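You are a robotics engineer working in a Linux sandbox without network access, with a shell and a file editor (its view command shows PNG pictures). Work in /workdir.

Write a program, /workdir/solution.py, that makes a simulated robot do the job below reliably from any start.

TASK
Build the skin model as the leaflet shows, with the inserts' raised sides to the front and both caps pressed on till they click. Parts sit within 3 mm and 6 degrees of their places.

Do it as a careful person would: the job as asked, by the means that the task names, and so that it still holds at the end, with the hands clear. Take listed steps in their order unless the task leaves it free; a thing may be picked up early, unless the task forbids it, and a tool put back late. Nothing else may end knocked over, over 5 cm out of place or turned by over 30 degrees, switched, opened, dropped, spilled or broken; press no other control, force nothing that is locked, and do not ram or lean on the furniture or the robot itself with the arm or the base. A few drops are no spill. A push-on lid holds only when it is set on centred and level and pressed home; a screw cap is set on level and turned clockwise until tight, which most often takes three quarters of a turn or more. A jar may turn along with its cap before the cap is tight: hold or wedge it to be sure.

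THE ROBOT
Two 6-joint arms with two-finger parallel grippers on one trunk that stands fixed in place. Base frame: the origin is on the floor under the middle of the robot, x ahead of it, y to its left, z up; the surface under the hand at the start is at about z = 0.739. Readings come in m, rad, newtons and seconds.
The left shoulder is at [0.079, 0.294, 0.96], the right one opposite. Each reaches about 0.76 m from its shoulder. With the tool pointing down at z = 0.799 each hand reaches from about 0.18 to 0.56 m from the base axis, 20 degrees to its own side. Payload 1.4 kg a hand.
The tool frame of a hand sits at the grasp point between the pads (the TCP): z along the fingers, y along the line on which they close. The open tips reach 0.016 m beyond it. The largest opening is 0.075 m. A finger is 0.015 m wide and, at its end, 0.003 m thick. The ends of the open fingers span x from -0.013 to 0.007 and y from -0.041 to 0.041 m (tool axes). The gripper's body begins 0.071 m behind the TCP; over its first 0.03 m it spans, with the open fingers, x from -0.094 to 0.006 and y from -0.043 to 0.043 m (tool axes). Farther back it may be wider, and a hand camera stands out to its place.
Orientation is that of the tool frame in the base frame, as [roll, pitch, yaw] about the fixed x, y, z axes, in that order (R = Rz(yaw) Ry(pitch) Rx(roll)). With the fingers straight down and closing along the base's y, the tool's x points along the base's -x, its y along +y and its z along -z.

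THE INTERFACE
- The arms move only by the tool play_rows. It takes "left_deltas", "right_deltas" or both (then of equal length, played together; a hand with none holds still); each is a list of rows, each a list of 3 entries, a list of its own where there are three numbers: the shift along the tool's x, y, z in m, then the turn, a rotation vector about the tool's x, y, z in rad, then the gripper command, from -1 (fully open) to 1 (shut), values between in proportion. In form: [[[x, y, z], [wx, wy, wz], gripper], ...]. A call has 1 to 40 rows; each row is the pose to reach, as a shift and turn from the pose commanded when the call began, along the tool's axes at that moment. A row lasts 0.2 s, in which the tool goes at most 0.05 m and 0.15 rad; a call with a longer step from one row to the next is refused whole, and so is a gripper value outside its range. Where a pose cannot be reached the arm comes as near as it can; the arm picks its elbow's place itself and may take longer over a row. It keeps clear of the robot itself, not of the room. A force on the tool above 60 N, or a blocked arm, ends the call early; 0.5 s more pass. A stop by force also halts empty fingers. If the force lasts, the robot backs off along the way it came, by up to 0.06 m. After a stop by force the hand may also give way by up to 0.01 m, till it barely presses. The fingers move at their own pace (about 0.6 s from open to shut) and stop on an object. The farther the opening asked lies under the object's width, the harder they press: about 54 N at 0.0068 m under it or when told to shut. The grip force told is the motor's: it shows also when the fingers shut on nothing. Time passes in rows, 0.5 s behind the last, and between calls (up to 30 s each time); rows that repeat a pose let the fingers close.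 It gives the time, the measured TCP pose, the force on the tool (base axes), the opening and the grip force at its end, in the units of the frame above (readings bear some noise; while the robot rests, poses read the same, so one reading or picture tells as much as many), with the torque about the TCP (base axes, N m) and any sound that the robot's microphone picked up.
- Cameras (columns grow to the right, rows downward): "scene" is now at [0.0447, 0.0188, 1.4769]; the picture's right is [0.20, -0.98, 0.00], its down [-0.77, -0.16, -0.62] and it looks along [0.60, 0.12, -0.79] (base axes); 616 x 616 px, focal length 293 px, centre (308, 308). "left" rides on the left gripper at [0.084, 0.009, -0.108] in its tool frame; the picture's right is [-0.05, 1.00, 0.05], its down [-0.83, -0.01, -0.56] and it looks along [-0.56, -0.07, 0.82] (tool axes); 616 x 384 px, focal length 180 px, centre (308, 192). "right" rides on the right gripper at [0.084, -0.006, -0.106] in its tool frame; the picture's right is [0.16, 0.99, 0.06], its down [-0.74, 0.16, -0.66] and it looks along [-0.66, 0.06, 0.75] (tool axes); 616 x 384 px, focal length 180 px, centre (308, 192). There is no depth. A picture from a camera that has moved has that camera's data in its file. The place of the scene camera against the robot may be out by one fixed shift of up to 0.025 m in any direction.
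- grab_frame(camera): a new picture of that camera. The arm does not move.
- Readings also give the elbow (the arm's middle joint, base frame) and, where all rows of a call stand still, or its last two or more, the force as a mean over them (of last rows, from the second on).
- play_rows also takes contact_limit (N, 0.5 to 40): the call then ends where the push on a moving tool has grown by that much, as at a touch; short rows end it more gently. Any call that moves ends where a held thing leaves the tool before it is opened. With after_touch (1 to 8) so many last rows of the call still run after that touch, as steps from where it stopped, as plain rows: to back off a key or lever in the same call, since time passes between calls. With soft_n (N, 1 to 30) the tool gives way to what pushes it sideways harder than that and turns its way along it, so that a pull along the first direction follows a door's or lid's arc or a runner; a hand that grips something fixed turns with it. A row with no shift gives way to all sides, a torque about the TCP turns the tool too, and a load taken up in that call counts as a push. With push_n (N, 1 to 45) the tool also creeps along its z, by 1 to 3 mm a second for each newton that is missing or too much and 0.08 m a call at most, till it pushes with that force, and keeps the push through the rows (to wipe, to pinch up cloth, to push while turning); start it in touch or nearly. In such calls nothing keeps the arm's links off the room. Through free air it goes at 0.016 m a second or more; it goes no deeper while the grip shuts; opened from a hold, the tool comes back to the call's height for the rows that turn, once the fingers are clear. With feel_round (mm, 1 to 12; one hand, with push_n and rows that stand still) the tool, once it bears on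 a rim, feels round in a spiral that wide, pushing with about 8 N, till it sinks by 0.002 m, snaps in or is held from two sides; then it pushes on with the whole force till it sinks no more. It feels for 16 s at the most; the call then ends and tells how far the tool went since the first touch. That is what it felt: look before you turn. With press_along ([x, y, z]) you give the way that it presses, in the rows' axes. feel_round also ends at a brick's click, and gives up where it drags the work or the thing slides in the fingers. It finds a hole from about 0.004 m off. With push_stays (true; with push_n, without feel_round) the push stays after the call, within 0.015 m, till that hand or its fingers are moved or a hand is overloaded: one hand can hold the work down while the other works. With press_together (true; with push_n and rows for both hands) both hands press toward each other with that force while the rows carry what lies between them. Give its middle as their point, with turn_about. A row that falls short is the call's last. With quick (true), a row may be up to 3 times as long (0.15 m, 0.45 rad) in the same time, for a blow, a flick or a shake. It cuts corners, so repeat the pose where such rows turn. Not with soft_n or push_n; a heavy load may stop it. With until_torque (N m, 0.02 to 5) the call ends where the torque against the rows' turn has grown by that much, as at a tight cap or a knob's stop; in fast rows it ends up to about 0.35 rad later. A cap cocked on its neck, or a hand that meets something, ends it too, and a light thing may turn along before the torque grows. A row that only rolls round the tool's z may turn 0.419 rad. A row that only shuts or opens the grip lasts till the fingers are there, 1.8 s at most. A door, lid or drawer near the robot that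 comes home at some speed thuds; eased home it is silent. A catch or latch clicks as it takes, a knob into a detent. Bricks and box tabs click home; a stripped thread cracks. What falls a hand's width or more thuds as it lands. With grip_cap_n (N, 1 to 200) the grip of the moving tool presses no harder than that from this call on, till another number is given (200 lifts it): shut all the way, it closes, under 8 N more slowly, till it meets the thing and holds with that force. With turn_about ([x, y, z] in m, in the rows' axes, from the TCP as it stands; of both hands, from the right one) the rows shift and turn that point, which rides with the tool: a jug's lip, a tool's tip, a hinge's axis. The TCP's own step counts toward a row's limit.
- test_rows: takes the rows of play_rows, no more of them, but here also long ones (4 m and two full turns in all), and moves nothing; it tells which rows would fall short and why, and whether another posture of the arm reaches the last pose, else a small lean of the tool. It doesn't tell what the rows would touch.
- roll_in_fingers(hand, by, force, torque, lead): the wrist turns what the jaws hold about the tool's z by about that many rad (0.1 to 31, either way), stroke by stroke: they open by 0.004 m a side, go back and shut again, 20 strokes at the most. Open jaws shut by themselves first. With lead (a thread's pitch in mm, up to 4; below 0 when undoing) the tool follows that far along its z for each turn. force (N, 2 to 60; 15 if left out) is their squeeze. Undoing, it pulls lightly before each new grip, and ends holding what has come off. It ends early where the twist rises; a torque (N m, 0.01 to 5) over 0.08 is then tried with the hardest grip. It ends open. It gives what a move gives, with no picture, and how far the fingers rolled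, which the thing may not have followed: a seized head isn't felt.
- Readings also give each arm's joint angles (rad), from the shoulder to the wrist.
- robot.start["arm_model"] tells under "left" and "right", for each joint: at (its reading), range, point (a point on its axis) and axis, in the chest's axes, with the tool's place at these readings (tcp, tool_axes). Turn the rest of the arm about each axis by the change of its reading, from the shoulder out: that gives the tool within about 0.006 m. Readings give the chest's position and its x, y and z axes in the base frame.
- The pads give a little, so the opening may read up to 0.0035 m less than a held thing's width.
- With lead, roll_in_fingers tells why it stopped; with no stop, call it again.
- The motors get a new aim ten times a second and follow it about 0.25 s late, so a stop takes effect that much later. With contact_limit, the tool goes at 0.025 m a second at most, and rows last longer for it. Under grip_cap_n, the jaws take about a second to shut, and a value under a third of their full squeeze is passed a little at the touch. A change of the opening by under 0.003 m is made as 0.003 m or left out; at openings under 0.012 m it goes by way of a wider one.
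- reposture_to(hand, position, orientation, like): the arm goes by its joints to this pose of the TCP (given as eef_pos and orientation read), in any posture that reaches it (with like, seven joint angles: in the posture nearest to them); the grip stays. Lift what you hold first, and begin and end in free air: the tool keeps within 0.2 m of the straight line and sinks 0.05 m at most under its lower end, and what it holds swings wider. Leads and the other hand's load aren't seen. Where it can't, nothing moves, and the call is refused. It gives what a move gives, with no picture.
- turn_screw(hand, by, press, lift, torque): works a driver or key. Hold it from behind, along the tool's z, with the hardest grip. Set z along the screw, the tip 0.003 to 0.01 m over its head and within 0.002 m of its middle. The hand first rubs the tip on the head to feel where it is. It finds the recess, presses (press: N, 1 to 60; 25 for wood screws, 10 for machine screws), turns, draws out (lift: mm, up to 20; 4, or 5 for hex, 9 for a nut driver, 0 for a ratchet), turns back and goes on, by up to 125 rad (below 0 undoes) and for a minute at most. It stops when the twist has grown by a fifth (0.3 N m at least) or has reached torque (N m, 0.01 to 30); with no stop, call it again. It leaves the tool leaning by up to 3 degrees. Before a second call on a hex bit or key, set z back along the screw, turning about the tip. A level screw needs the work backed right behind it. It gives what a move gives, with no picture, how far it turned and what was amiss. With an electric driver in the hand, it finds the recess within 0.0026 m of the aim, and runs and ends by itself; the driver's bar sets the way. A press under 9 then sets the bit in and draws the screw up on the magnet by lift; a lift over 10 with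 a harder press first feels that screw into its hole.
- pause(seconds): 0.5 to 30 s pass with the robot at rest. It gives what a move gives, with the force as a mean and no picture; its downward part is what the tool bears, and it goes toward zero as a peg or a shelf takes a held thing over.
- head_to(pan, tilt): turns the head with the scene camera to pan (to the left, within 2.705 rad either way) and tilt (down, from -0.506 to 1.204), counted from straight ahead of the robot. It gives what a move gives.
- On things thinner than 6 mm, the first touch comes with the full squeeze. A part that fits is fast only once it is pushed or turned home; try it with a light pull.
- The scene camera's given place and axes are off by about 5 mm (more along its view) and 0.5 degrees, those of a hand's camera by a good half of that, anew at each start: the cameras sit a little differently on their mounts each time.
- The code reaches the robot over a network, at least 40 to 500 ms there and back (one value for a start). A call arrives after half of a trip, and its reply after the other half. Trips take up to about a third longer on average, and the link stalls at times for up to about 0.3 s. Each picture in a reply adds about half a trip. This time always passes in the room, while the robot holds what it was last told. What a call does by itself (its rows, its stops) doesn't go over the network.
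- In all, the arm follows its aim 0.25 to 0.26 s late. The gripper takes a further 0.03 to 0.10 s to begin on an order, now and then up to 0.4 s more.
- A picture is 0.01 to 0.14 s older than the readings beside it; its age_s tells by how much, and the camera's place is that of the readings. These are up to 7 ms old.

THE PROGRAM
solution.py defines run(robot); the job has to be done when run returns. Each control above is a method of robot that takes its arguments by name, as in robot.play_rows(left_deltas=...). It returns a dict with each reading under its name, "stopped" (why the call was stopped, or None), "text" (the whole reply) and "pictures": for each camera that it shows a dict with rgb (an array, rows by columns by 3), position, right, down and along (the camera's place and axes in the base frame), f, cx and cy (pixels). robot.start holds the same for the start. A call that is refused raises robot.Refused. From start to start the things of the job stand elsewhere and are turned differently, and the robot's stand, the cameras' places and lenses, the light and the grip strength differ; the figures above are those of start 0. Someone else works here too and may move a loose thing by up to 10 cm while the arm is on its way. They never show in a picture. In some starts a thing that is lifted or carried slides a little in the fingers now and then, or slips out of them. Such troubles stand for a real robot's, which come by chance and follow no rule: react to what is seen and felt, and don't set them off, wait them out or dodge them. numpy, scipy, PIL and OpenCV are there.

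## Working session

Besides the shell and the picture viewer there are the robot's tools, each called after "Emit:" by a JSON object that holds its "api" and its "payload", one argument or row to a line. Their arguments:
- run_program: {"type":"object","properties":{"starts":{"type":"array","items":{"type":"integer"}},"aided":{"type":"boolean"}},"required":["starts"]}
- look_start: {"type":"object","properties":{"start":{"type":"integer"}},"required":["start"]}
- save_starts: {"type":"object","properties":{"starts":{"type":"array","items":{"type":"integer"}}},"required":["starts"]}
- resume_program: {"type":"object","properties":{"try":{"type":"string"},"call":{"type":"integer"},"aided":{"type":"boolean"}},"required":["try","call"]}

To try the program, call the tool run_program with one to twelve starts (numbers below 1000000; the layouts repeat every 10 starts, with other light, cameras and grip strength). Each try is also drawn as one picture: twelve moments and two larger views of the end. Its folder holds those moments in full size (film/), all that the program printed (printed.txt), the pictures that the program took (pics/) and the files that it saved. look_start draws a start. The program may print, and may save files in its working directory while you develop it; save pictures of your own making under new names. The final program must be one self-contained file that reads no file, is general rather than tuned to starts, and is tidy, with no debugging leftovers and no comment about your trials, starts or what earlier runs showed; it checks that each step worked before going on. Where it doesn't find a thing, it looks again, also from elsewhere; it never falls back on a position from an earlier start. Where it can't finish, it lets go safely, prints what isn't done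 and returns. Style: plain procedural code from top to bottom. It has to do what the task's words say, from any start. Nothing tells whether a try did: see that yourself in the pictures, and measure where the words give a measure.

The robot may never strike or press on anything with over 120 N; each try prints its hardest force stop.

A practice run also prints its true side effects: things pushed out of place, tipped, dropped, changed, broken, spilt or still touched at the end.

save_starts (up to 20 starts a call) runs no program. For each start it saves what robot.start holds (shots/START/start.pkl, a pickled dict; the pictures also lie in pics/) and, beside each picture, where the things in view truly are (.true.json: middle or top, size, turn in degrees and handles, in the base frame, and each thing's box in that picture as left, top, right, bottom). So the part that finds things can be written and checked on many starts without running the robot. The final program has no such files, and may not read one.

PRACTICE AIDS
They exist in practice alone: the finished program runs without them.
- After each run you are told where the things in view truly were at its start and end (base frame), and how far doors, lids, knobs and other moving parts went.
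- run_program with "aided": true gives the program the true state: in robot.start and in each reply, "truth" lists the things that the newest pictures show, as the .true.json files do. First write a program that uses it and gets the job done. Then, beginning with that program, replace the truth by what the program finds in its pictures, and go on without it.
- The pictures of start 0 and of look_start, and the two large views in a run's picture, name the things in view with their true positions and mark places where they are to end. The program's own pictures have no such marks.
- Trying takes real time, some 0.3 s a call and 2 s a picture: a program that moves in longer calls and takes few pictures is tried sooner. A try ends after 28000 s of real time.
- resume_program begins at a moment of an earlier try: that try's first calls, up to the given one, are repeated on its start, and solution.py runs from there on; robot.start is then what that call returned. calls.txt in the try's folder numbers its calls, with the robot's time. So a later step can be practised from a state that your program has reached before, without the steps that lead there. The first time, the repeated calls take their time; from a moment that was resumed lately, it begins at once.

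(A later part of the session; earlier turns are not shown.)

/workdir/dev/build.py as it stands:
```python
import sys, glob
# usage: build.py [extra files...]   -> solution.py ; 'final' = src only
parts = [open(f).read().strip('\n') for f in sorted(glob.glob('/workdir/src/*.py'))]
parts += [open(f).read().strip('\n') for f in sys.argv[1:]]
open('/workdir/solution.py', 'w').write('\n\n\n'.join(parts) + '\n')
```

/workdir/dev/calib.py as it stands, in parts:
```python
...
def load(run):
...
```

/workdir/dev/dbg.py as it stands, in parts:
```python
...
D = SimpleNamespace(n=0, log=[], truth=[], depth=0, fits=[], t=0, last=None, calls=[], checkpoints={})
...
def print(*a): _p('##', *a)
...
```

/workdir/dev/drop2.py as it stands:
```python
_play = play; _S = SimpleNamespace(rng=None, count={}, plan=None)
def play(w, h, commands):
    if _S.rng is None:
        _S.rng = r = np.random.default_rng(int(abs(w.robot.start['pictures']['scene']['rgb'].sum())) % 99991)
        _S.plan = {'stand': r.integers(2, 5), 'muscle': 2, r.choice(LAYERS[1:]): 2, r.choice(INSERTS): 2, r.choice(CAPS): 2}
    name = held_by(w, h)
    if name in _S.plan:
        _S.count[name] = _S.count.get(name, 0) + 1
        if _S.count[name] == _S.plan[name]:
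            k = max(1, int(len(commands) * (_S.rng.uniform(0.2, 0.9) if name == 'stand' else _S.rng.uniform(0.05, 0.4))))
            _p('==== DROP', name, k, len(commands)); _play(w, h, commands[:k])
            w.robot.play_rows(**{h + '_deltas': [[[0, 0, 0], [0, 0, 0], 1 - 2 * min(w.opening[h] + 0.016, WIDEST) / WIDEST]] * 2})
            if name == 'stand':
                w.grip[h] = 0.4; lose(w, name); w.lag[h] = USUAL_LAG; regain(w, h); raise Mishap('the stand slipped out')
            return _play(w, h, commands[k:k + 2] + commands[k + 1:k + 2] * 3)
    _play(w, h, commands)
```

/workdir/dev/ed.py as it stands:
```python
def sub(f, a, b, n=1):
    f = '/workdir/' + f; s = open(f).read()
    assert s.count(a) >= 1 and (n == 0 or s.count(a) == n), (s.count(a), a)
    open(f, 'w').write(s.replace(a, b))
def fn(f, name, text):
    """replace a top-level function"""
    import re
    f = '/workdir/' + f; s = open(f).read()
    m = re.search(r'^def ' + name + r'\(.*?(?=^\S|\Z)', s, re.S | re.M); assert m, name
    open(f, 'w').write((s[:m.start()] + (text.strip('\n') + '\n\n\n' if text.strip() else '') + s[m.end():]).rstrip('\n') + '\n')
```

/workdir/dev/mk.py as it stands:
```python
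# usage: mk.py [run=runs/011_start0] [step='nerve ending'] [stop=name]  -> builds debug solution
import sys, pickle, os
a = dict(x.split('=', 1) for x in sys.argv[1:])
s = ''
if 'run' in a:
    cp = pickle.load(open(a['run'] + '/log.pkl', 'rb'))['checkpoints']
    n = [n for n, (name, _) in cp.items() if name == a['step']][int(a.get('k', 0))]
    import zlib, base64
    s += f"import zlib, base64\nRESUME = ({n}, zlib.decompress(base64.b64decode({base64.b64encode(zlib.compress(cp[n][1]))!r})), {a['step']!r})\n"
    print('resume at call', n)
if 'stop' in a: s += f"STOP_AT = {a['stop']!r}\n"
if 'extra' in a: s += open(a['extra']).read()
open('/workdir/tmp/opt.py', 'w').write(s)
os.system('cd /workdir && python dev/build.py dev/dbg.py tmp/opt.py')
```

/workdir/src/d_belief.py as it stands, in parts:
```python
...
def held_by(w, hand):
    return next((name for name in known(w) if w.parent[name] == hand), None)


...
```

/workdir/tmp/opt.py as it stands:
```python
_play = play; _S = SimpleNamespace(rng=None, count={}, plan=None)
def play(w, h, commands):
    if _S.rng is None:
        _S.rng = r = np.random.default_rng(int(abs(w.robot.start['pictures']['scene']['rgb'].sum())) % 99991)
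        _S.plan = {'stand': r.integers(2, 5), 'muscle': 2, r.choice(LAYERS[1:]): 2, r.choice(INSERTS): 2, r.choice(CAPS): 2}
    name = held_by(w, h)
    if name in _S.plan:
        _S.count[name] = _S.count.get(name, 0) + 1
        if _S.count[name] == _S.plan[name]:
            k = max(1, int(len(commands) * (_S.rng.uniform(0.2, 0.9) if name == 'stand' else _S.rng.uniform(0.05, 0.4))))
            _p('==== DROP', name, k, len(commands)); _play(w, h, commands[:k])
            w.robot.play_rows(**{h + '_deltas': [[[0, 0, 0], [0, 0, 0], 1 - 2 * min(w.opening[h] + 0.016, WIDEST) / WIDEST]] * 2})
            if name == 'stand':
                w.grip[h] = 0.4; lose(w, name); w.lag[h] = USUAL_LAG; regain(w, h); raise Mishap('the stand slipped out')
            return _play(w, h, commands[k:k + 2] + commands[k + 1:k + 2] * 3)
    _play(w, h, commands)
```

View /workdir/runs/028_start103/film.png

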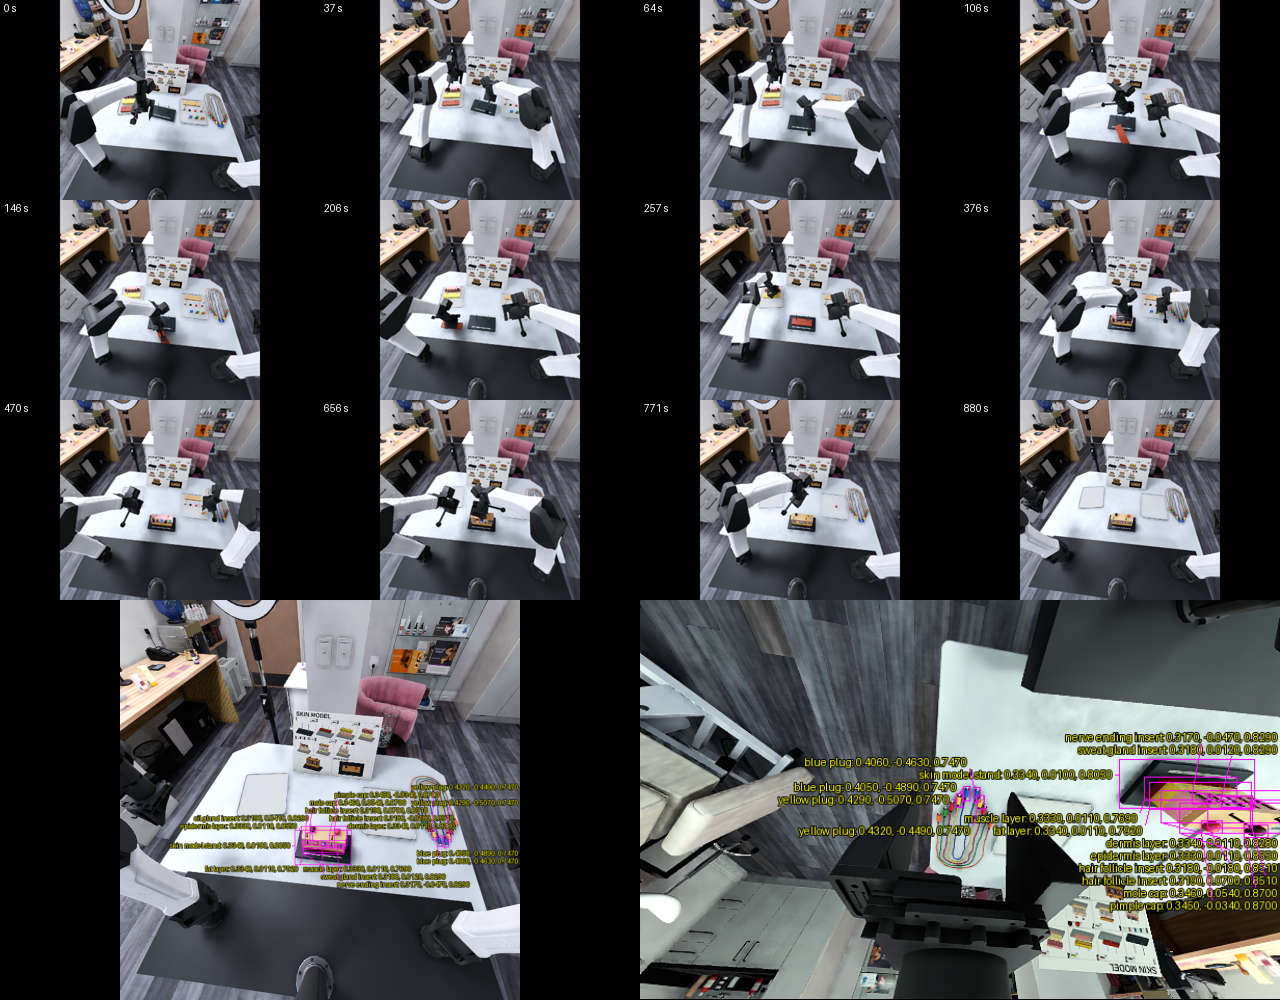

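```bash
cd /workdir; cp -r src bak/src_028; cp solution.py bak/solution_028.py; cat src/b_parts.py; ls runs/028_start103/pics | grep png | head -50 | tr '\n' ' '; sed -n 1,5p runs/028_start103/calls.txt | cut -c1-200
```

```text
# ---------------------------------------------------------------- the kit
# Measures are in mm at the kit's nominal size. A part's frame sits in the middle of its underside,
# with x to the right as seen from the front, y to the back and z up.

LAYERS = ('muscle', 'fat', 'dermis', 'epidermis')
HAIRS = ('right hair', 'left hair')
INSERTS = ('nerve ending', 'sweat gland', 'oil gland') + HAIRS
CAPS = ('mole', 'pimple')
PARTS = ('stand',) + LAYERS + CAPS + INSERTS
STAGES = (('muscle',), ('fat',), ('dermis',), INSERTS, ('epidermis',), CAPS)

PINS = ((-45, 12), (45, 12))
PIN_TOP = 132
HAIR_TOP = 82
SEAT = {'muscle': (0, 0, 19.8), 'fat': (0, 0, 37.8), 'dermis': (0, 0, 67.8), 'epidermis': (0, 0, 109.8),
        'left hair': (-60, -15.8, 71.8), 'oil gland': (-30, -15.8, 71.8), 'sweat gland': (0, -15.8, 71.8),
        'right hair': (30, -15.8, 71.8), 'nerve ending': (60, -15.8, 71.8),
        'mole': (-45, 12, 123.8), 'pimple': (45, 12, 123.8)}
# Half length, half depth, height.
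SIZE = {'stand': (110, 60, 19.8), 'muscle': (80, 26, 18), 'fat': (80, 26, 30), 'dermis': (80, 26, 42),
        'epidermis': (80, 26, 14), **dict.fromkeys(INSERTS, (10.8, 6.35, 37.2)),
        **dict.fromkeys(CAPS, (10.75, 10.75, 15.5))}
# Hue and its spread, then the ranges of saturation and of brightness.
COLOUR = {'stand': (203, 180, 0, 1, 0, 0.45), 'muscle': (0, 16, 0.42, 1, 0.17, 1), 'fat': (52, 13, 0.35, 1, 0.3, 1),
          'dermis': (-2, 20, 0.14, 0.52, 0.25, 1), 'epidermis': (29, 12, 0.22, 0.68, 0.3, 1),
          'oil gland': (25, 16, 0.42, 1, 0.25, 1), 'sweat gland': (213, 22, 0.4, 1, 0.2, 1),
          'nerve ending': (125, 35, 0.28, 1, 0.15, 1), **dict.fromkeys(HAIRS, (35, 22, 0.13, 0.36, 0.25, 1)),
          'mole': (12, 25, 0.2, 1, 0, 0.38), 'pimple': (0, 15, 0.42, 1, 0.4, 1), 'fingers': (0, 180, 0, 1, 0, 0.35)}
# Points on a face that are lighter, and points that are darker: they tell which way round a part is.
FRONT = (0, -1, 0)
RING = np.array([(np.cos(angle), np.sin(angle), 0) for angle in np.arange(0, 360, 30) * DEG])
GLAND = (FRONT, [(-3.5, -7.3, 9.5), (3.5, -7.3, 9.5), (-8.5, -6.4, 28), (8.5, -6.4, 28)],
         [(-5, -6.4, 28), (5, -6.4, 28), (-8.5, -6.4, 9), (8.5, -6.4, 9)])
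PATTERN = {'stand': (UP, [(x, -40, 20) for x in range(-60, 61, 10)], [(x, 40, 20) for x in range(-60, 61, 10)]),
           'oil gland': GLAND, 'sweat gland': GLAND,
           'nerve ending': (FRONT, [(-5.3, -7.3, 28.5), (5.3, -7.3, 28.5), (0, -7.3, 9)],
                            [(-5.3, -6.4, 9), (5.3, -6.4, 9), (8, -6.4, 20)]),
           **dict.fromkeys(HAIRS, (FRONT, [(-7, -6.4, 17), (7, -6.4, 17)], [(-2.7, -7.3, 8.5), (2.7, -7.3, 8.5)])),
           **dict.fromkeys(CAPS, (-UP, np.r_[5.5 * RING, 7.5 * RING], np.r_[RING, RING])),
           **{name: (UP, [(x, -1, SIZE[name][2]) for x, _ in PINS], [(*pin, SIZE[name][2]) for pin in PINS])
              for name in LAYERS}}


def box(x0, x1, y0, y1, z0, z1):
    return np.array(list(product((x0, x1), (y0, y1), (z0, z1))), float)


def planes(points):
    return np.unique(ConvexHull(points).equations.round(7), axis=0)


def oblong(x, y):
    return [(-x, -y), (x, -y), (x, y), (-x, y)]


def circle(x, y, radius, corners=10):
    angles = np.arange(corners) * 2 * np.pi / corners
    return np.c_[x + radius * np.cos(angles), y + radius * np.sin(angles)]


def walls(plan, height, top=True, bottom=True, upright=True):
    """The edges of a prism, each as its two ends and the normals of its two faces."""
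    starts = np.array(plan, float)
    ends = np.roll(starts, -1, 0)
    normals = np.c_[unit((ends - starts)[:, ::-1] * [1, -1]), np.zeros(len(starts))]
    edges = []
    for k, (p, q) in enumerate(zip(starts, ends)):
        edges += top * [[(*p, height), (*q, height), normals[k], UP]]
        edges += bottom * [[(*p, 0), (*q, 0), normals[k], -UP]]
        edges += upright * [[(*p, 0), (*p, height), normals[k], normals[k - 1]]]
    return edges


def skin(block):
    """Points all over the faces of a block with eight corners."""
    corners = block.reshape(2, 2, 2, 3)
    counts = [int(norm(np.diff(corners, axis=k)).max() / (4.5 * MM)) + 2 for k in range(3)]
    grid = np.array(list(product(*[np.linspace(0, 1, count) for count in counts])))
    grid = grid[((grid == 0) | (grid == 1)).any(1)].T
    return np.einsum('an,bn,cn,abcx->nx', *np.stack([1 - grid, grid], 1), corners)


def make_shape(name):
    """Sharp edges, a rounded hull and upright rods for the cameras; solids and a skin for what is in the way."""
    x, y, height = SIZE[name]
    whole = box(-x, x, -y, y, 0, height)
    edges, hull, rods, solids = walls(oblong(x, y), height), [], [], [whole]
    if name == 'stand':
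        ball = [(*p, 4.2 * np.sin(a)) for a in np.linspace(-1.5, 1.5, 9) for p in circle(0, 0, 4.2 * np.cos(a), 16)]
        hull = [corner + p for corner in box(4.2 - x, x - 4.2, 4.2 - y, y - 4.2, 7, height - 4.2) for p in ball]
        edges, solids = [], [box(2 - x, x - 2, 2 - y, y - 2, 5, height - 2)]
        rods = [(*pin, height + 8, PIN_TOP - 5, 3) for pin in PINS]
    elif name in CAPS:
        rings = [(x, 0)] + [(x * np.cos(a), 7.5 + (height - 7.5) * np.sin(a)) for a in np.linspace(0, 1.5, 7)]
        hull = [(*p, z) for radius, z in rings for p in circle(0, 0, radius, 24)]
        edges, solids = [], [np.array([(*p, z) for r, z in ((10, 1), (10, 8), (6, 13)) for p in circle(0, 0, r)])]
    elif name in INSERTS:
        solids.append(box(-5, 5, -y - 4.5, -y, 6, 32))
        rods = [(0, 0, height + 2, HAIR_TOP - 7, 2.3)] * (name in HAIRS)
    elif name == 'dermis':
        slots = np.arange(-60, 61, 30)
        half = [(9, -y), (9, -22.9), (11.6, -22.9), (11.6, -8.6)]
        front = [(slot + dx, dy) for slot in slots for dx, dy in [(-a, b) for a, b in half] + half[::-1]]
        edges = walls(oblong(x, y)[:1] + front + oblong(x, y)[1:], height, bottom=False, upright=False)
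        edges += walls(oblong(x, y), height, top=False)
        edges += [[(slot + 9 * s, -y, 4), (slot + 9 * s, -y, height), FRONT, (-s, 0, 0)]
                  for slot in slots for s in (-1, 1)]
        solids = [box(-x, x, -8.6, y, 0, height), box(-x, x, -y, y, 0, 4)]
        solids += [box(a, b, -y, back, 0, height) for width, back in ((11.6, y), (9, -22.9))
                   for a, b in zip(np.r_[-x, slots + width], np.r_[slots - width, x])]
    if name in LAYERS:
        holes = [(*pin, 3.8) for pin in PINS] + [(*SEAT[hair][:2], 3.4) for hair in HAIRS if name == 'epidermis']
        for hole in holes:
            edges += walls(circle(*hole)[::-1], height, upright=False)
    posts = [box(a - r, a + r, b - r, b + r, height, top + 6) for a, b, _, top, r in rods]
    return SimpleNamespace(edges=np.array(edges, float).reshape(-1, 4, 3) * np.array([[MM], [MM], [1], [1]]),
                           hull=np.reshape(hull, (-1, 3)) * MM, rods=np.reshape(rods, (-1, 5)) * MM,
                           solids=[planes(solid * MM) for solid in solids], posts=[planes(post * MM) for post in posts],
                           corners=np.array(hull if name in CAPS else whole) * MM, middle=height / 2 * UP * MM,
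                           skin=np.concatenate([skin(block * MM) for block in [whole] + posts]))


SHAPE = {name: make_shape(name) for name in PARTS}

# The gripper in the tool's frame. A finger's sections: x of its back and of its front, thickness, z.
FINGER = ((-7, 6, 2.5, 16), (-28, 7, 7, -15), (-78, 8, 28, -66))
FINGER_BLOCKS = [np.array([(x, y, z) for *xs, thick, z in FINGER[k:k + 2] for x in xs for y in (0, thick)]) * MM
                 for k in (0, 1)]
# Each block with the share of the opening by which it moves sideways: fingers, body, wrist, camera.
GRIPPER = [(block * [1, side, 1], side / 2) for side in (-1, 1) for block in FINGER_BLOCKS] + [
    (box(-94, 7, -46, 46, -105, -66) * MM, 0), (box(-80, -8, -36, 36, -230, -105) * MM, 0),
    (box(65, 115, -28, 28, -150, -98) * MM, 0)]
GRIPPER_SOLIDS = [(planes(block), share) for block, share in GRIPPER]
GRIPPER_SKIN = [(skin(block), share) for block, share in GRIPPER]
BODY = np.concatenate([points for points, share in GRIPPER_SKIN if not share])
TIP = 16 * MM
PADS = shifted(z=TIP / 2)
WIDEST = 75 * MM
# The outline of the open fingers as their own camera sees it.
FINGER_RIM = np.array([(7, 59.6, -51.5), (7, 44, -14.5), (5, 39.5, 16.5),
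                       (-5.8, 37.5, 16.5), (-40.6, 37.5, -34.5)]) * MM
FINGER_FACES = ((0, 1, 0), (0, 1, 0), (-0.3, -0.1, 1), (-1, -0.1, 0.7))
SHAPE['fingers'] = SimpleNamespace(
    edges=np.array([np.array([p, q, out, (0.1, 0, -0.1)]) * [1, side, 1] for side in (-1, 1)
                    for p, q, out in zip(FINGER_RIM, FINGER_RIM[1:], FINGER_FACES)]), hull=[], rods=[])
000_left.png 000_right.png 000_scene.png 004_scene.png 007_left.png 010_right.png 013_right.png 017_right.png 028_right.png 038_right.png 041_left.png 045_left.png 061_right.png 063_right.png 070_left.png 078_left.png 088_left.png 091_left.png 100_left.png 101_right.png 105_left.png 106_right.png 108_left.png 109_right.png 114_left.png 118_left.png 121_left.png 127_left.png 128_right.png 132_left.png 133_right.png 135_left.png 136_right.png 140_left.png 144_left.png 146_left.png 152_left.png 155_left.png 161_left.png 162_right.png 165_left.png 166_right.png 168_left.png 169_right.png 174_left.png 177_right.png 180_right.png 189_right.png 190_left.png 194_right.png 1 1.3 s head_to
2 8.5 s play_rows
3 8.7 s grab_frame
4 18.0 s play_rows
5 18.2 s grab_frame
```

```bash
cd /workdir && cat dev/show.py; P=runs/028_start103/pics; ./py dev/show.py t/a.png 2 1 180 $P/041_left.png $P/045_left.png $P/070_left.png $P/078_left.png $P/088_left.png $P/091_left.png $P/101_right.png $P/114_left.png
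```

```text
import sys
from PIL import Image
# usage: show.py out cols scale rot file[:x0,y0,x1,y1] ...
out, cols, sc, rot = sys.argv[1], int(sys.argv[2]), float(sys.argv[3]), int(sys.argv[4])
ims = []
for a in sys.argv[5:]:
    f, _, c = a.partition(':')
    im = Image.open(f).convert('RGB')
    if c: im = im.crop(tuple(map(int, c.split(','))))
    im = im.resize((int(im.width * sc), int(im.height * sc)), Image.BICUBIC)
    if rot: im = im.rotate(rot, expand=True)
    ims.append(im)
w = max(i.width for i in ims); h = max(i.height for i in ims)
W = Image.new('RGB', (w * min(cols, len(ims)), h * ((len(ims) + cols - 1) // cols)))
for k, i in enumerate(ims): W.paste(i, (k % cols * w, k // cols * h))
W.save(out)
```

View /workdir/t/a.png

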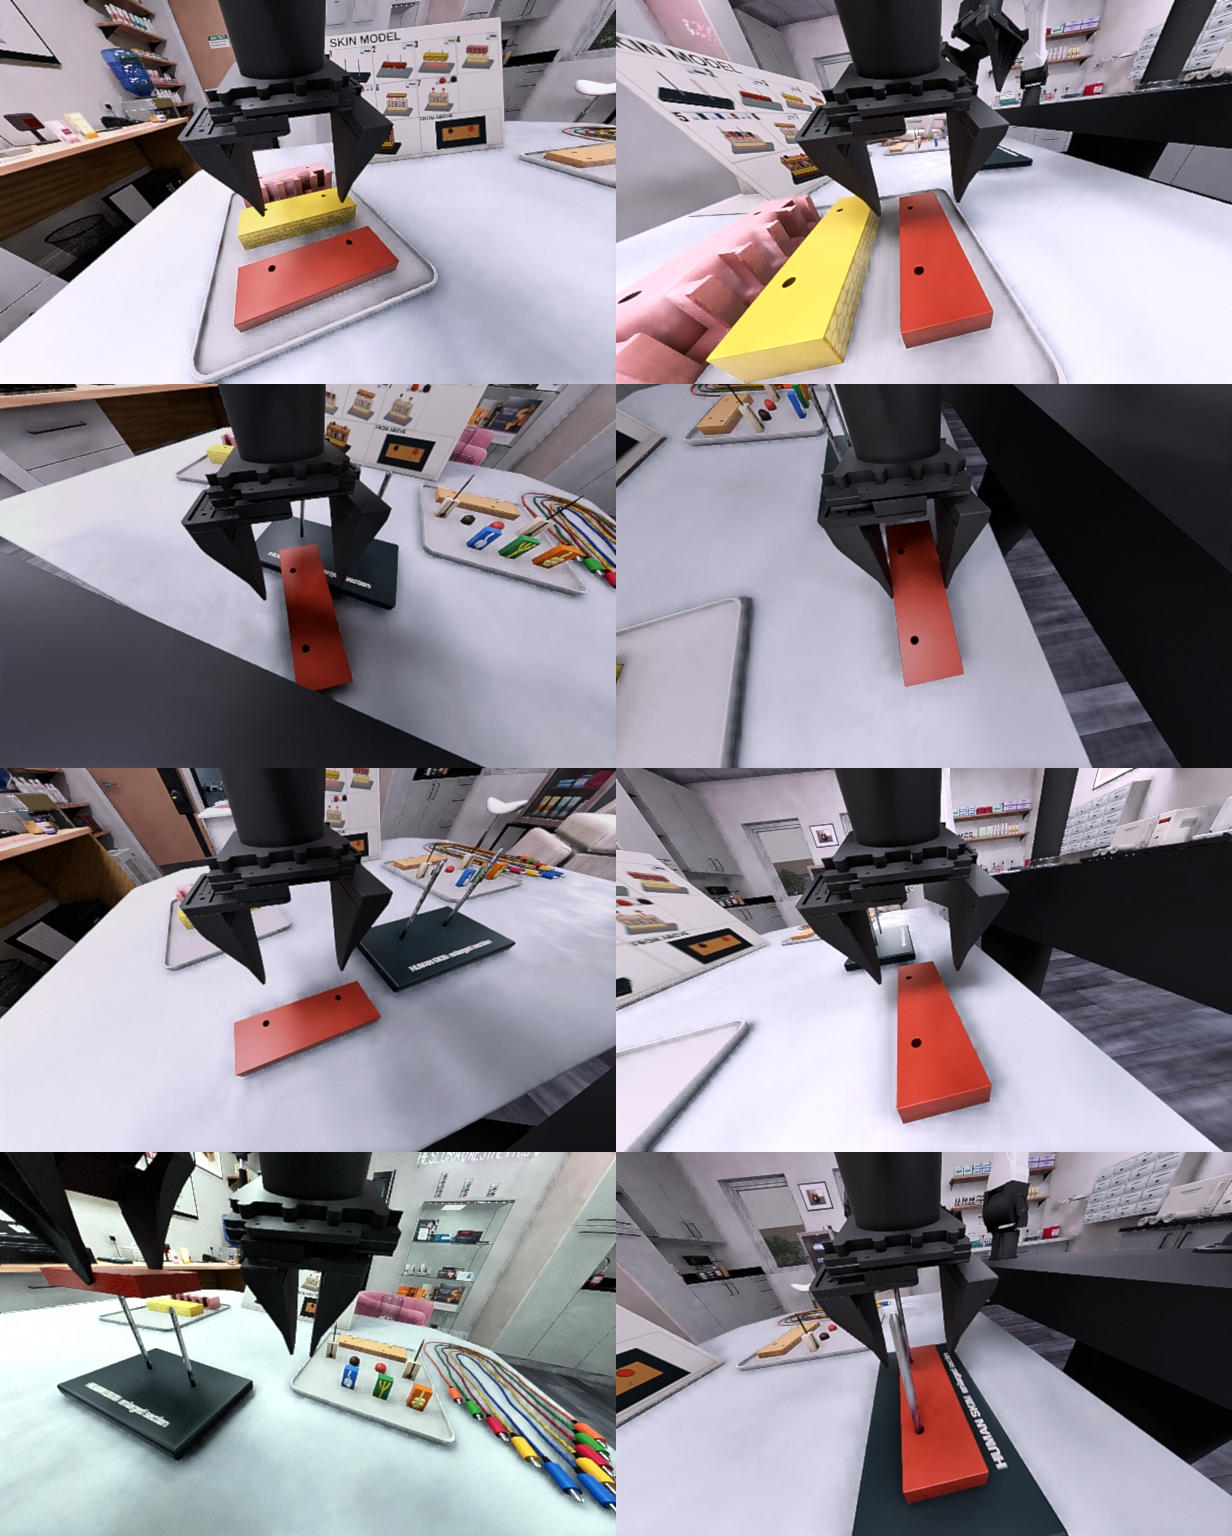

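```bash
cd /workdir && P=runs/028_start103/pics; ./py dev/show.py t/a.png 2 4 180 $P/045_left.png:220,20,360,200 $P/091_left.png:220,20,360,200 $P/061_right.png:400,200,616,330 $P/101_right.png:400,200,616,330; grep -o '"name": "muscle[^}]*}' shots/3/pics/000_scene.true.json | head -2; ./py -c "
import json
t=json.load(open('shots/3/pics/000_scene.true.json'))
t = t if isinstance(t,list) else t.get('things',t)
for x in t:
    if 'muscle' in str(x) or 'fat' in str(x): print(x)
"
```

```text
"name": "muscle layer", "centre": [0.5, 0.316, 0.753], "size": [0.157, 0.051, 0.018], "yaw": -81.0, "tilt": 0, "foot_top_z": [0.744, 0.762], "box": [172, 268, 209, 290]}
{'name': 'muscle layer', 'centre': [0.5, 0.316, 0.753], 'size': [0.157, 0.051, 0.018], 'yaw': -81.0, 'tilt': 0, 'foot_top_z': [0.744, 0.762], 'box': [172, 268, 209, 290]}
{'name': 'fat layer', 'centre': [0.582, 0.328, 0.759], 'size': [0.157, 0.051, 0.029], 'yaw': -83.0, 'tilt': 0, 'foot_top_z': [0.744, 0.773], 'box': [173, 242, 220, 265]}
```

View /workdir/t/a.png

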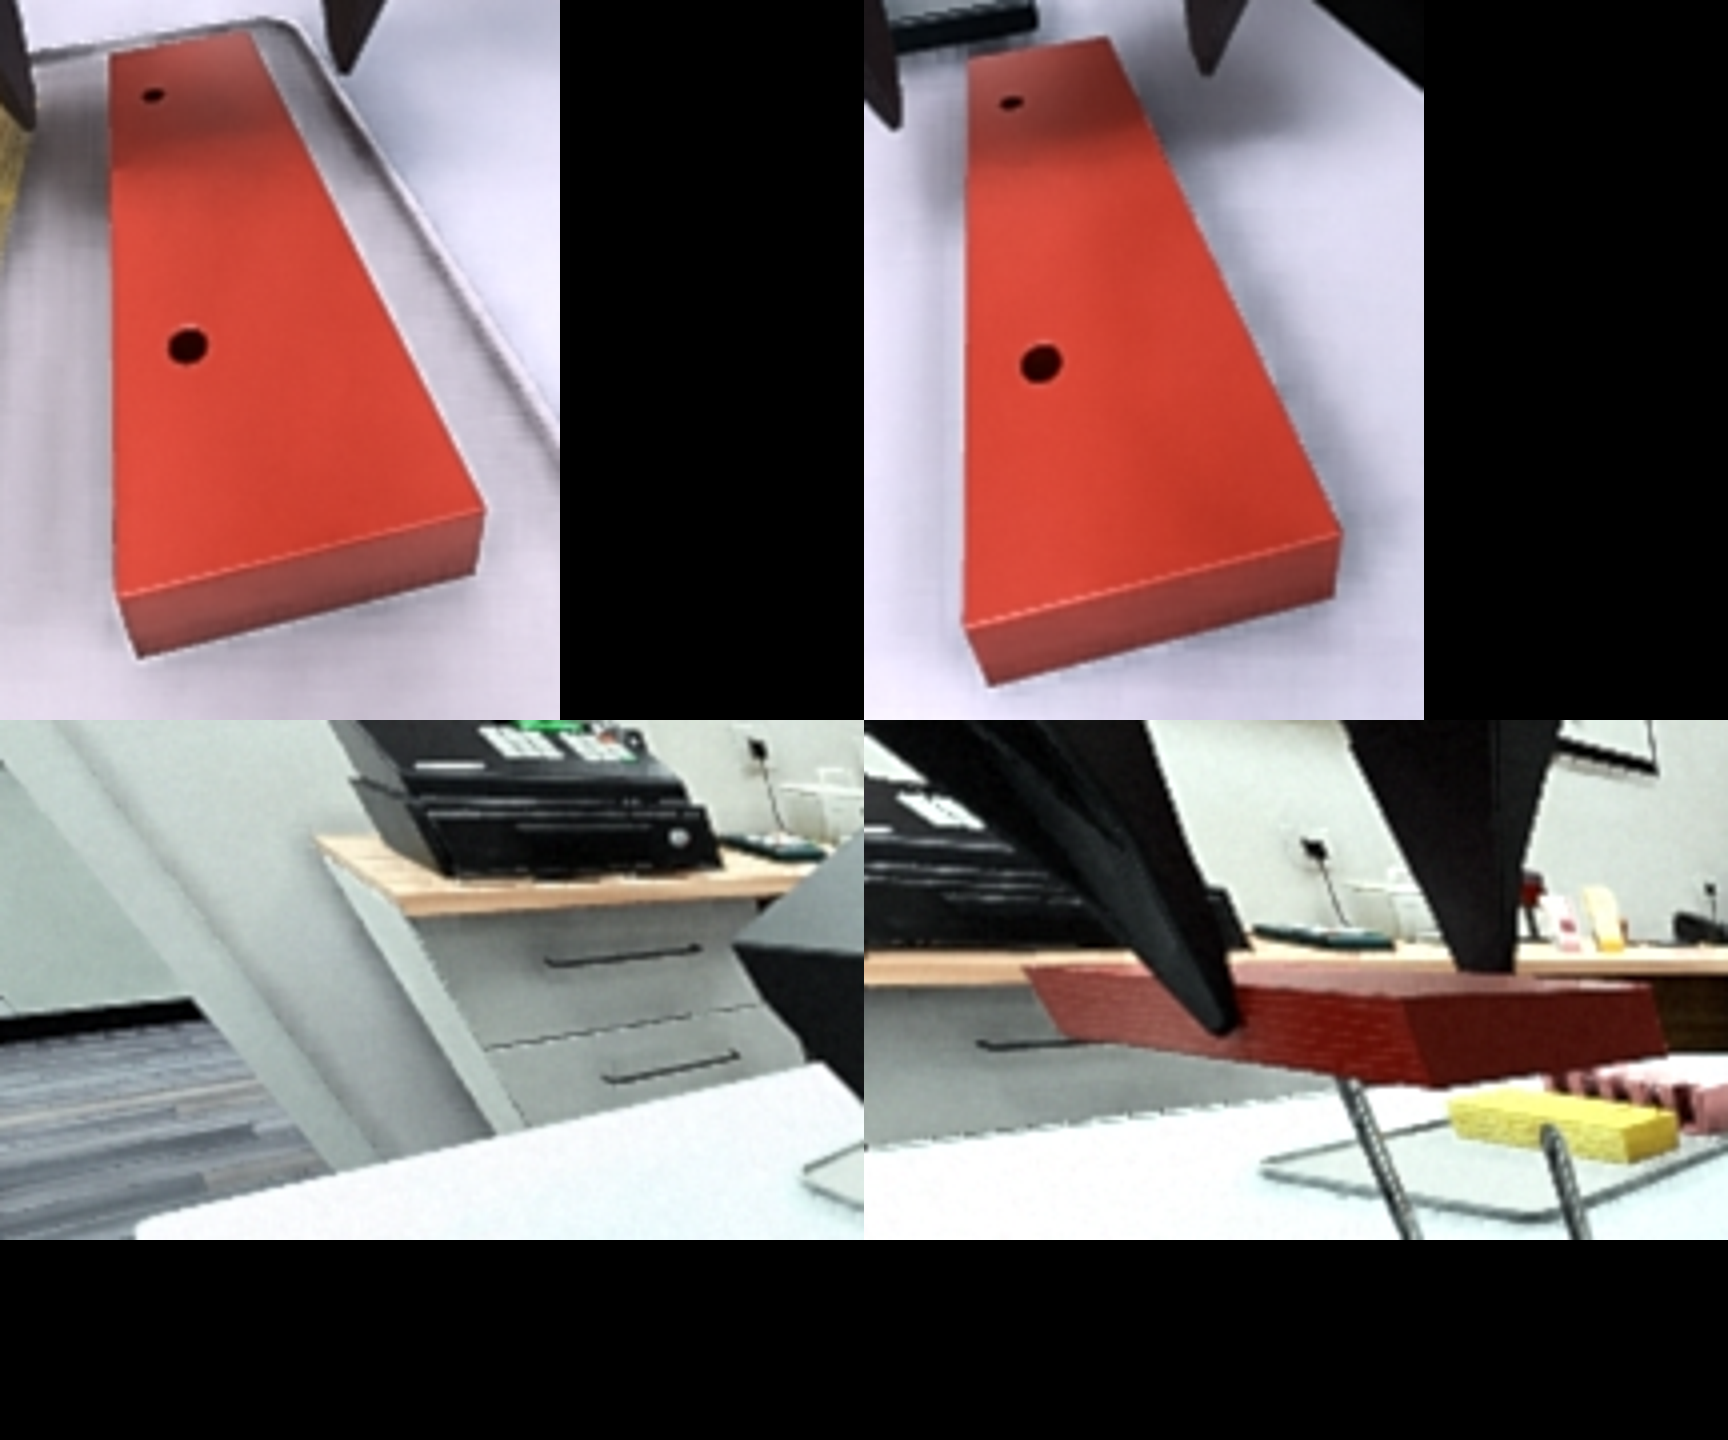

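```bash
cd /workdir && ./py - <<'EOF'
from ed import *
sub('dev/drop2.py', "    name = held_by(w, h)\n", "    if D.n > 900: raise KeyboardInterrupt\n    name = held_by(w, h)\n")
EOF
./py dev/mk.py extra=dev/drop2.py stop='right hair'
```

```text
(no output)
```

Emit:
{"api": "run_program", "payload": {
  "starts": [81,83,84,87,89],
  "aided": true
}}

```text
start 81: the program ran to its end; ended at 865 s after 380 calls; force stops 0; side effects: none; picture: runs/029_start81/film.png
truly, at the start (base frame, m): skin model stand middle [0.557, 0.004, 0.81], turned -101.0 degrees; muscle layer middle [0.49, 0.319, 0.759], turned -86.0 degrees; fat layer middle [0.573, 0.323, 0.765], turned -88.0 degrees; dermis layer middle [0.656, 0.327, 0.771], turned -87.0 degrees; epidermis layer middle [0.633, -0.25, 0.757], turned -92.0 degrees; hair follicle insert middle [0.55, -0.17, 0.79], turned -87.0 degrees; oil gland insert middle [0.471, -0.328, 0.769], turned -94.0 degrees; sweat gland insert middle [0.472, -0.222, 0.769], turned -93.0 degrees; hair follicle insert middle [0.549, -0.329, 0.79], turned -91.0 degrees; nerve ending insert middle [0.471, -0.276, 0.769], turned -92.0 degrees; mole cap middle [0.55, -0.222, 0.758], turned -90.0 degrees; pimple cap middle [0.549, -0.276, 0.758], turned -90.0 degrees; blue plug middle [0.428, -0.502, 0.753], turned 82.0 degrees; blue plug middle [0.429, -0.476, 0.753], turned 84.0 degrees; yellow plug middle [0.453, -0.519, 0.753], turned -71.0 degrees; yellow plug middle [0.455, -0.461, 0.753], turned 84.0 degrees
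truly, at the end (base frame, m): skin model stand middle [0.341, 0.017, 0.81], turned -91.0 degrees; muscle layer middle [0.341, 0.018, 0.774], turned -91.0 degrees; fat layer middle [0.341, 0.017, 0.797], turned -91.0 degrees; dermis layer middle [0.341, 0.017, 0.831], turned -92.0 degrees; epidermis layer middle [0.633, -0.25, 0.757], turned -92.0 degrees; hair follicle insert middle [0.55, -0.17, 0.79], turned -87.0 degrees; oil gland insert middle [0.326, 0.047, 0.833], turned -92.0 degrees; sweat gland insert middle [0.326, 0.017, 0.833], turned -91.0 degrees; hair follicle insert middle [0.549, -0.329, 0.79], turned -91.0 degrees; nerve ending insert middle [0.324, -0.039, 0.833], turned -92.0 degrees; mole cap middle [0.55, -0.222, 0.758], turned -90.0 degrees; pimple cap middle [0.549, -0.276, 0.758], turned -90.0 degrees; layer tray middle [0.573, 0.323, 0.753], turned -87.0 degrees; insert tray middle [0.55, -0.249, 0.753], turned -90.0 degrees
truly, parts that move: ring light dimmer dial turns from 0 (shut) to 180 (open) degrees: 180 at the start, 180 to 180 on the way, 180 at the end
MB 379 cpu 54 looks 103 ['21 stand slipped out.', '57 muscle slipped out of the fingers.', '127 dermis slipped out of the fingers.', '212 oil gland slipped out of the fingers', '247 left arm did not get where it was se', '307 left arm did not get where it was se']

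start 83: the program ran to its end; ended at 643 s after 275 calls; force stops 0; side effects: none; picture: runs/029_start83/film.png
truly, at the start (base frame, m): skin model stand middle [0.486, 0.006, 0.805], turned -101.0 degrees; muscle layer middle [0.5, 0.316, 0.753], turned -81.0 degrees; fat layer middle [0.582, 0.328, 0.759], turned -83.0 degrees; dermis layer middle [0.663, 0.34, 0.765], turned -81.0 degrees; epidermis layer middle [0.617, -0.264, 0.751], turned -94.0 degrees; hair follicle insert middle [0.537, -0.187, 0.784], turned -89.0 degrees; oil gland insert middle [0.455, -0.334, 0.762], turned -95.0 degrees; sweat gland insert middle [0.458, -0.233, 0.762], turned -95.0 degrees; hair follicle insert middle [0.532, -0.336, 0.784], turned -93.0 degrees; nerve ending insert middle [0.456, -0.284, 0.762], turned -94.0 degrees; mole cap middle [0.536, -0.236, 0.752], turned -92.0 degrees; pimple cap middle [0.534, -0.287, 0.752], turned -92.0 degrees; blue plug middle [0.405, -0.489, 0.747], turned 80.0 degrees; blue plug middle [0.406, -0.463, 0.747], turned 81.0 degrees; yellow plug middle [0.429, -0.507, 0.747], turned -72.0 degrees; yellow plug middle [0.432, -0.449, 0.747], turned 82.0 degrees
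truly, at the end (base frame, m): skin model stand middle [0.333, 0.012, 0.805], turned -90.0 degrees; muscle layer middle [0.334, 0.013, 0.769], turned -90.0 degrees; fat layer middle [0.334, 0.013, 0.792], turned -90.0 degrees; dermis layer middle [0.334, 0.013, 0.828], turned -90.0 degrees; epidermis layer middle [0.617, -0.264, 0.751], turned -94.0 degrees; hair follicle insert middle [0.537, -0.187, 0.784], turned -89.0 degrees; oil gland insert middle [0.318, 0.042, 0.829], turned -90.0 degrees; sweat gland insert middle [0.318, 0.012, 0.829], turned -89.0 degrees; hair follicle insert middle [0.532, -0.336, 0.784], turned -93.0 degrees; nerve ending insert middle [0.318, -0.047, 0.829], turned -90.0 degrees; mole cap middle [0.536, -0.236, 0.752], turned -92.0 degrees; pimple cap middle [0.534, -0.287, 0.752], turned -92.0 degrees; layer tray middle [0.58, 0.329, 0.746], turned -82.0 degrees; insert tray middle [0.535, -0.261, 0.746], turned -92.0 degrees
truly, parts that move: ring light dimmer dial turns from 0 (shut) to 180 (open) degrees: 0 at the start, 0 to 0 on the way, 0 at the end
MB 373 cpu 32 looks 86 ['22 stand slipped out.', '57 muscle slipped out of the fingers.', '137 dermis slipped out of the fingers.', '225 oil gland slipped out of the fingers']

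start 84: the program ran to its end; ended at 862 s after 335 calls; force stops 0; side effects: none; picture: runs/029_start84/film.png
truly, at the start (base frame, m): skin model stand middle [0.41, 0.105, 0.813], turned -73.0 degrees; muscle layer middle [0.369, 0.4, 0.76], turned -92.0 degrees; fat layer middle [0.454, 0.395, 0.766], turned -94.0 degrees; dermis layer middle [0.539, 0.391, 0.772], turned -92.0 degrees; epidermis layer middle [0.624, -0.16, 0.758], turned -87.0 degrees; hair follicle insert middle [0.532, -0.088, 0.792], turned -82.0 degrees; oil gland insert middle [0.466, -0.254, 0.769], turned -89.0 degrees; sweat gland insert middle [0.457, -0.147, 0.769], turned -88.0 degrees; hair follicle insert middle [0.546, -0.247, 0.792], turned -86.0 degrees; nerve ending insert middle [0.461, -0.201, 0.769], turned -87.0 degrees; mole cap middle [0.537, -0.141, 0.759], turned -85.0 degrees; pimple cap middle [0.541, -0.194, 0.759], turned -85.0 degrees; blue plug middle [0.445, -0.425, 0.753], turned 91.0 degrees; blue plug middle [0.442, -0.399, 0.753], turned 93.0 degrees; yellow plug middle [0.472, -0.438, 0.753], turned -62.0 degrees; yellow plug middle [0.465, -0.38, 0.753], turned 94.0 degrees
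truly, at the end (base frame, m): skin model stand middle [0.327, 0.021, 0.813], turned -90.0 degrees; muscle layer middle [0.326, 0.021, 0.776], turned -90.0 degrees; fat layer middle [0.327, 0.022, 0.8], turned -90.0 degrees; dermis layer middle [0.326, 0.022, 0.836], turned -90.0 degrees; epidermis layer middle [0.624, -0.16, 0.758], turned -87.0 degrees; hair follicle insert middle [0.532, -0.088, 0.792], turned -82.0 degrees; oil gland insert middle [0.31, 0.053, 0.837], turned 90.0 degrees; sweat gland insert middle [0.311, 0.022, 0.837], turned -90.0 degrees; hair follicle insert middle [0.546, -0.247, 0.792], turned -86.0 degrees; nerve ending insert middle [0.31, -0.038, 0.837], turned -90.0 degrees; mole cap middle [0.537, -0.141, 0.759], turned -85.0 degrees; pimple cap middle [0.541, -0.194, 0.759], turned -85.0 degrees; orange plug middle [0.534, -0.324, 0.753], turned 94.0 degrees; green plug middle [0.511, -0.343, 0.753], turned -80.0 degrees; red plug middle [0.488, -0.362, 0.753], turned -73.0 degrees; yellow plug middle [0.465, -0.38, 0.753], turned 94.0 degrees
MB 372 cpu 57 looks 106 ['56 muscle slipped out of the fingers.', '95 fat slipped out of the fingers.', '208 oil gland slipped out of the fingers', '312 oil gland was not found.', '317 oil gland is not where it was.', '323 oil gland is not where it was.', '329 oil gland is not where it was.', '335 oil gland is not where it was.']

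start 87: the program ran to its end; ended at 573 s after 261 calls; force stops 0; side effects: none; picture: runs/029_start87/film.png
truly, at the start (base frame, m): skin model stand middle [0.478, 0.12, 0.799], turned -117.0 degrees; muscle layer middle [0.437, 0.399, 0.747], turned -93.0 degrees; fat layer middle [0.518, 0.393, 0.753], turned -95.0 degrees; dermis layer middle [0.599, 0.388, 0.759], turned -93.0 degrees; epidermis layer middle [0.577, -0.178, 0.745], turned -93.0 degrees; hair follicle insert middle [0.498, -0.1, 0.778], turned -88.0 degrees; oil gland insert middle [0.417, -0.249, 0.757], turned -95.0 degrees; sweat gland insert middle [0.42, -0.148, 0.757], turned -95.0 degrees; hair follicle insert middle [0.494, -0.251, 0.778], turned -93.0 degrees; nerve ending insert middle [0.419, -0.199, 0.757], turned -94.0 degrees; mole cap middle [0.497, -0.15, 0.746], turned -92.0 degrees; pimple cap middle [0.495, -0.201, 0.746], turned -92.0 degrees; blue plug middle [0.375, -0.406, 0.741], turned -77.0 degrees; blue plug middle [0.376, -0.38, 0.741], turned -82.0 degrees; yellow plug middle [0.4, -0.423, 0.741], turned -69.0 degrees; red plug middle [0.425, -0.44, 0.741], turned -86.0 degrees
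truly, at the end (base frame, m): skin model stand middle [0.349, 0.08, 0.799], turned -90.0 degrees; muscle layer middle [0.35, 0.081, 0.763], turned -90.0 degrees; fat layer middle [0.35, 0.08, 0.786], turned -90.0 degrees; dermis layer middle [0.349, 0.081, 0.821], turned -90.0 degrees; epidermis layer middle [0.577, -0.178, 0.745], turned -93.0 degrees; hair follicle insert middle [0.498, -0.1, 0.778], turned -88.0 degrees; oil gland insert middle [0.334, 0.11, 0.823], turned -90.0 degrees; sweat gland insert middle [0.334, 0.081, 0.823], turned -90.0 degrees; hair follicle insert middle [0.494, -0.251, 0.778], turned -93.0 degrees; nerve ending insert middle [0.333, 0.023, 0.823], turned -90.0 degrees; mole cap middle [0.497, -0.15, 0.746], turned -92.0 degrees; pimple cap middle [0.495, -0.201, 0.746], turned -92.0 degrees; layer tray middle [0.518, 0.394, 0.74], turned -94.0 degrees; insert tray middle [0.496, -0.175, 0.74], turned -92.0 degrees; skin model leaflet middle [0.77, 0.06, 0.867], turned -94.0 degrees
MB 379 cpu 32 looks 82 ['20 stand slipped out.', '55 muscle slipped out of the fingers.', '185 sweat gland slipped out of the finge']

start 89: the program ran to its end; ended at 496 s after 217 calls; force stops 0; side effects: none; picture: runs/029_start89/film.png
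truly, at the start (base frame, m): skin model stand middle [0.479, 0.059, 0.793], turned -62.0 degrees; muscle layer middle [0.483, 0.336, 0.743], turned -84.0 degrees; fat layer middle [0.565, 0.343, 0.749], turned -86.0 degrees; dermis layer middle [0.647, 0.35, 0.755], turned -85.0 degrees; epidermis layer middle [0.642, -0.181, 0.742], turned -85.0 degrees; hair follicle insert middle [0.552, -0.113, 0.773], turned -80.0 degrees; oil gland insert middle [0.492, -0.275, 0.752], turned -87.0 degrees; sweat gland insert middle [0.481, -0.173, 0.752], turned -87.0 degrees; hair follicle insert middle [0.569, -0.266, 0.773], turned -85.0 degrees; nerve ending insert middle [0.487, -0.224, 0.752], turned -86.0 degrees; mole cap middle [0.558, -0.164, 0.742], turned -84.0 degrees; pimple cap middle [0.563, -0.216, 0.742], turned -84.0 degrees; insert tray middle [0.561, -0.19, 0.737], turned -84.0 degrees; yellow plug middle [0.5, -0.393, 0.737], turned 88.0 degrees; blue plug middle [0.476, -0.411, 0.737], turned 87.0 degrees; red plug middle [0.524, -0.375, 0.737], turned -71.0 degrees
truly, at the end (base frame, m): skin model stand middle [0.339, 0.016, 0.793], turned -91.0 degrees; muscle layer middle [0.34, 0.016, 0.758], turned -91.0 degrees; fat layer middle [0.34, 0.016, 0.78], turned -91.0 degrees; dermis layer middle [0.339, 0.017, 0.814], turned -92.0 degrees; epidermis layer middle [0.642, -0.181, 0.742], turned -85.0 degrees; hair follicle insert middle [0.552, -0.113, 0.773], turned -80.0 degrees; oil gland insert middle [0.326, 0.046, 0.816], turned -92.0 degrees; sweat gland insert middle [0.325, 0.018, 0.816], turned -92.0 degrees; hair follicle insert middle [0.569, -0.266, 0.773], turned -85.0 degrees; nerve ending insert middle [0.323, -0.038, 0.816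], turned -92.0 degrees; mole cap middle [0.558, -0.164, 0.742], turned -84.0 degrees; pimple cap middle [0.563, -0.216, 0.742], turned -84.0 degrees; layer tray middle [0.565, 0.343, 0.737], turned -85.0 degrees; insert tray middle [0.561, -0.19, 0.737], turned -84.0 degrees
MB 376 cpu 25 looks 72 ['21 stand slipped out.', '58 muscle slipped out of the fingers.']
```

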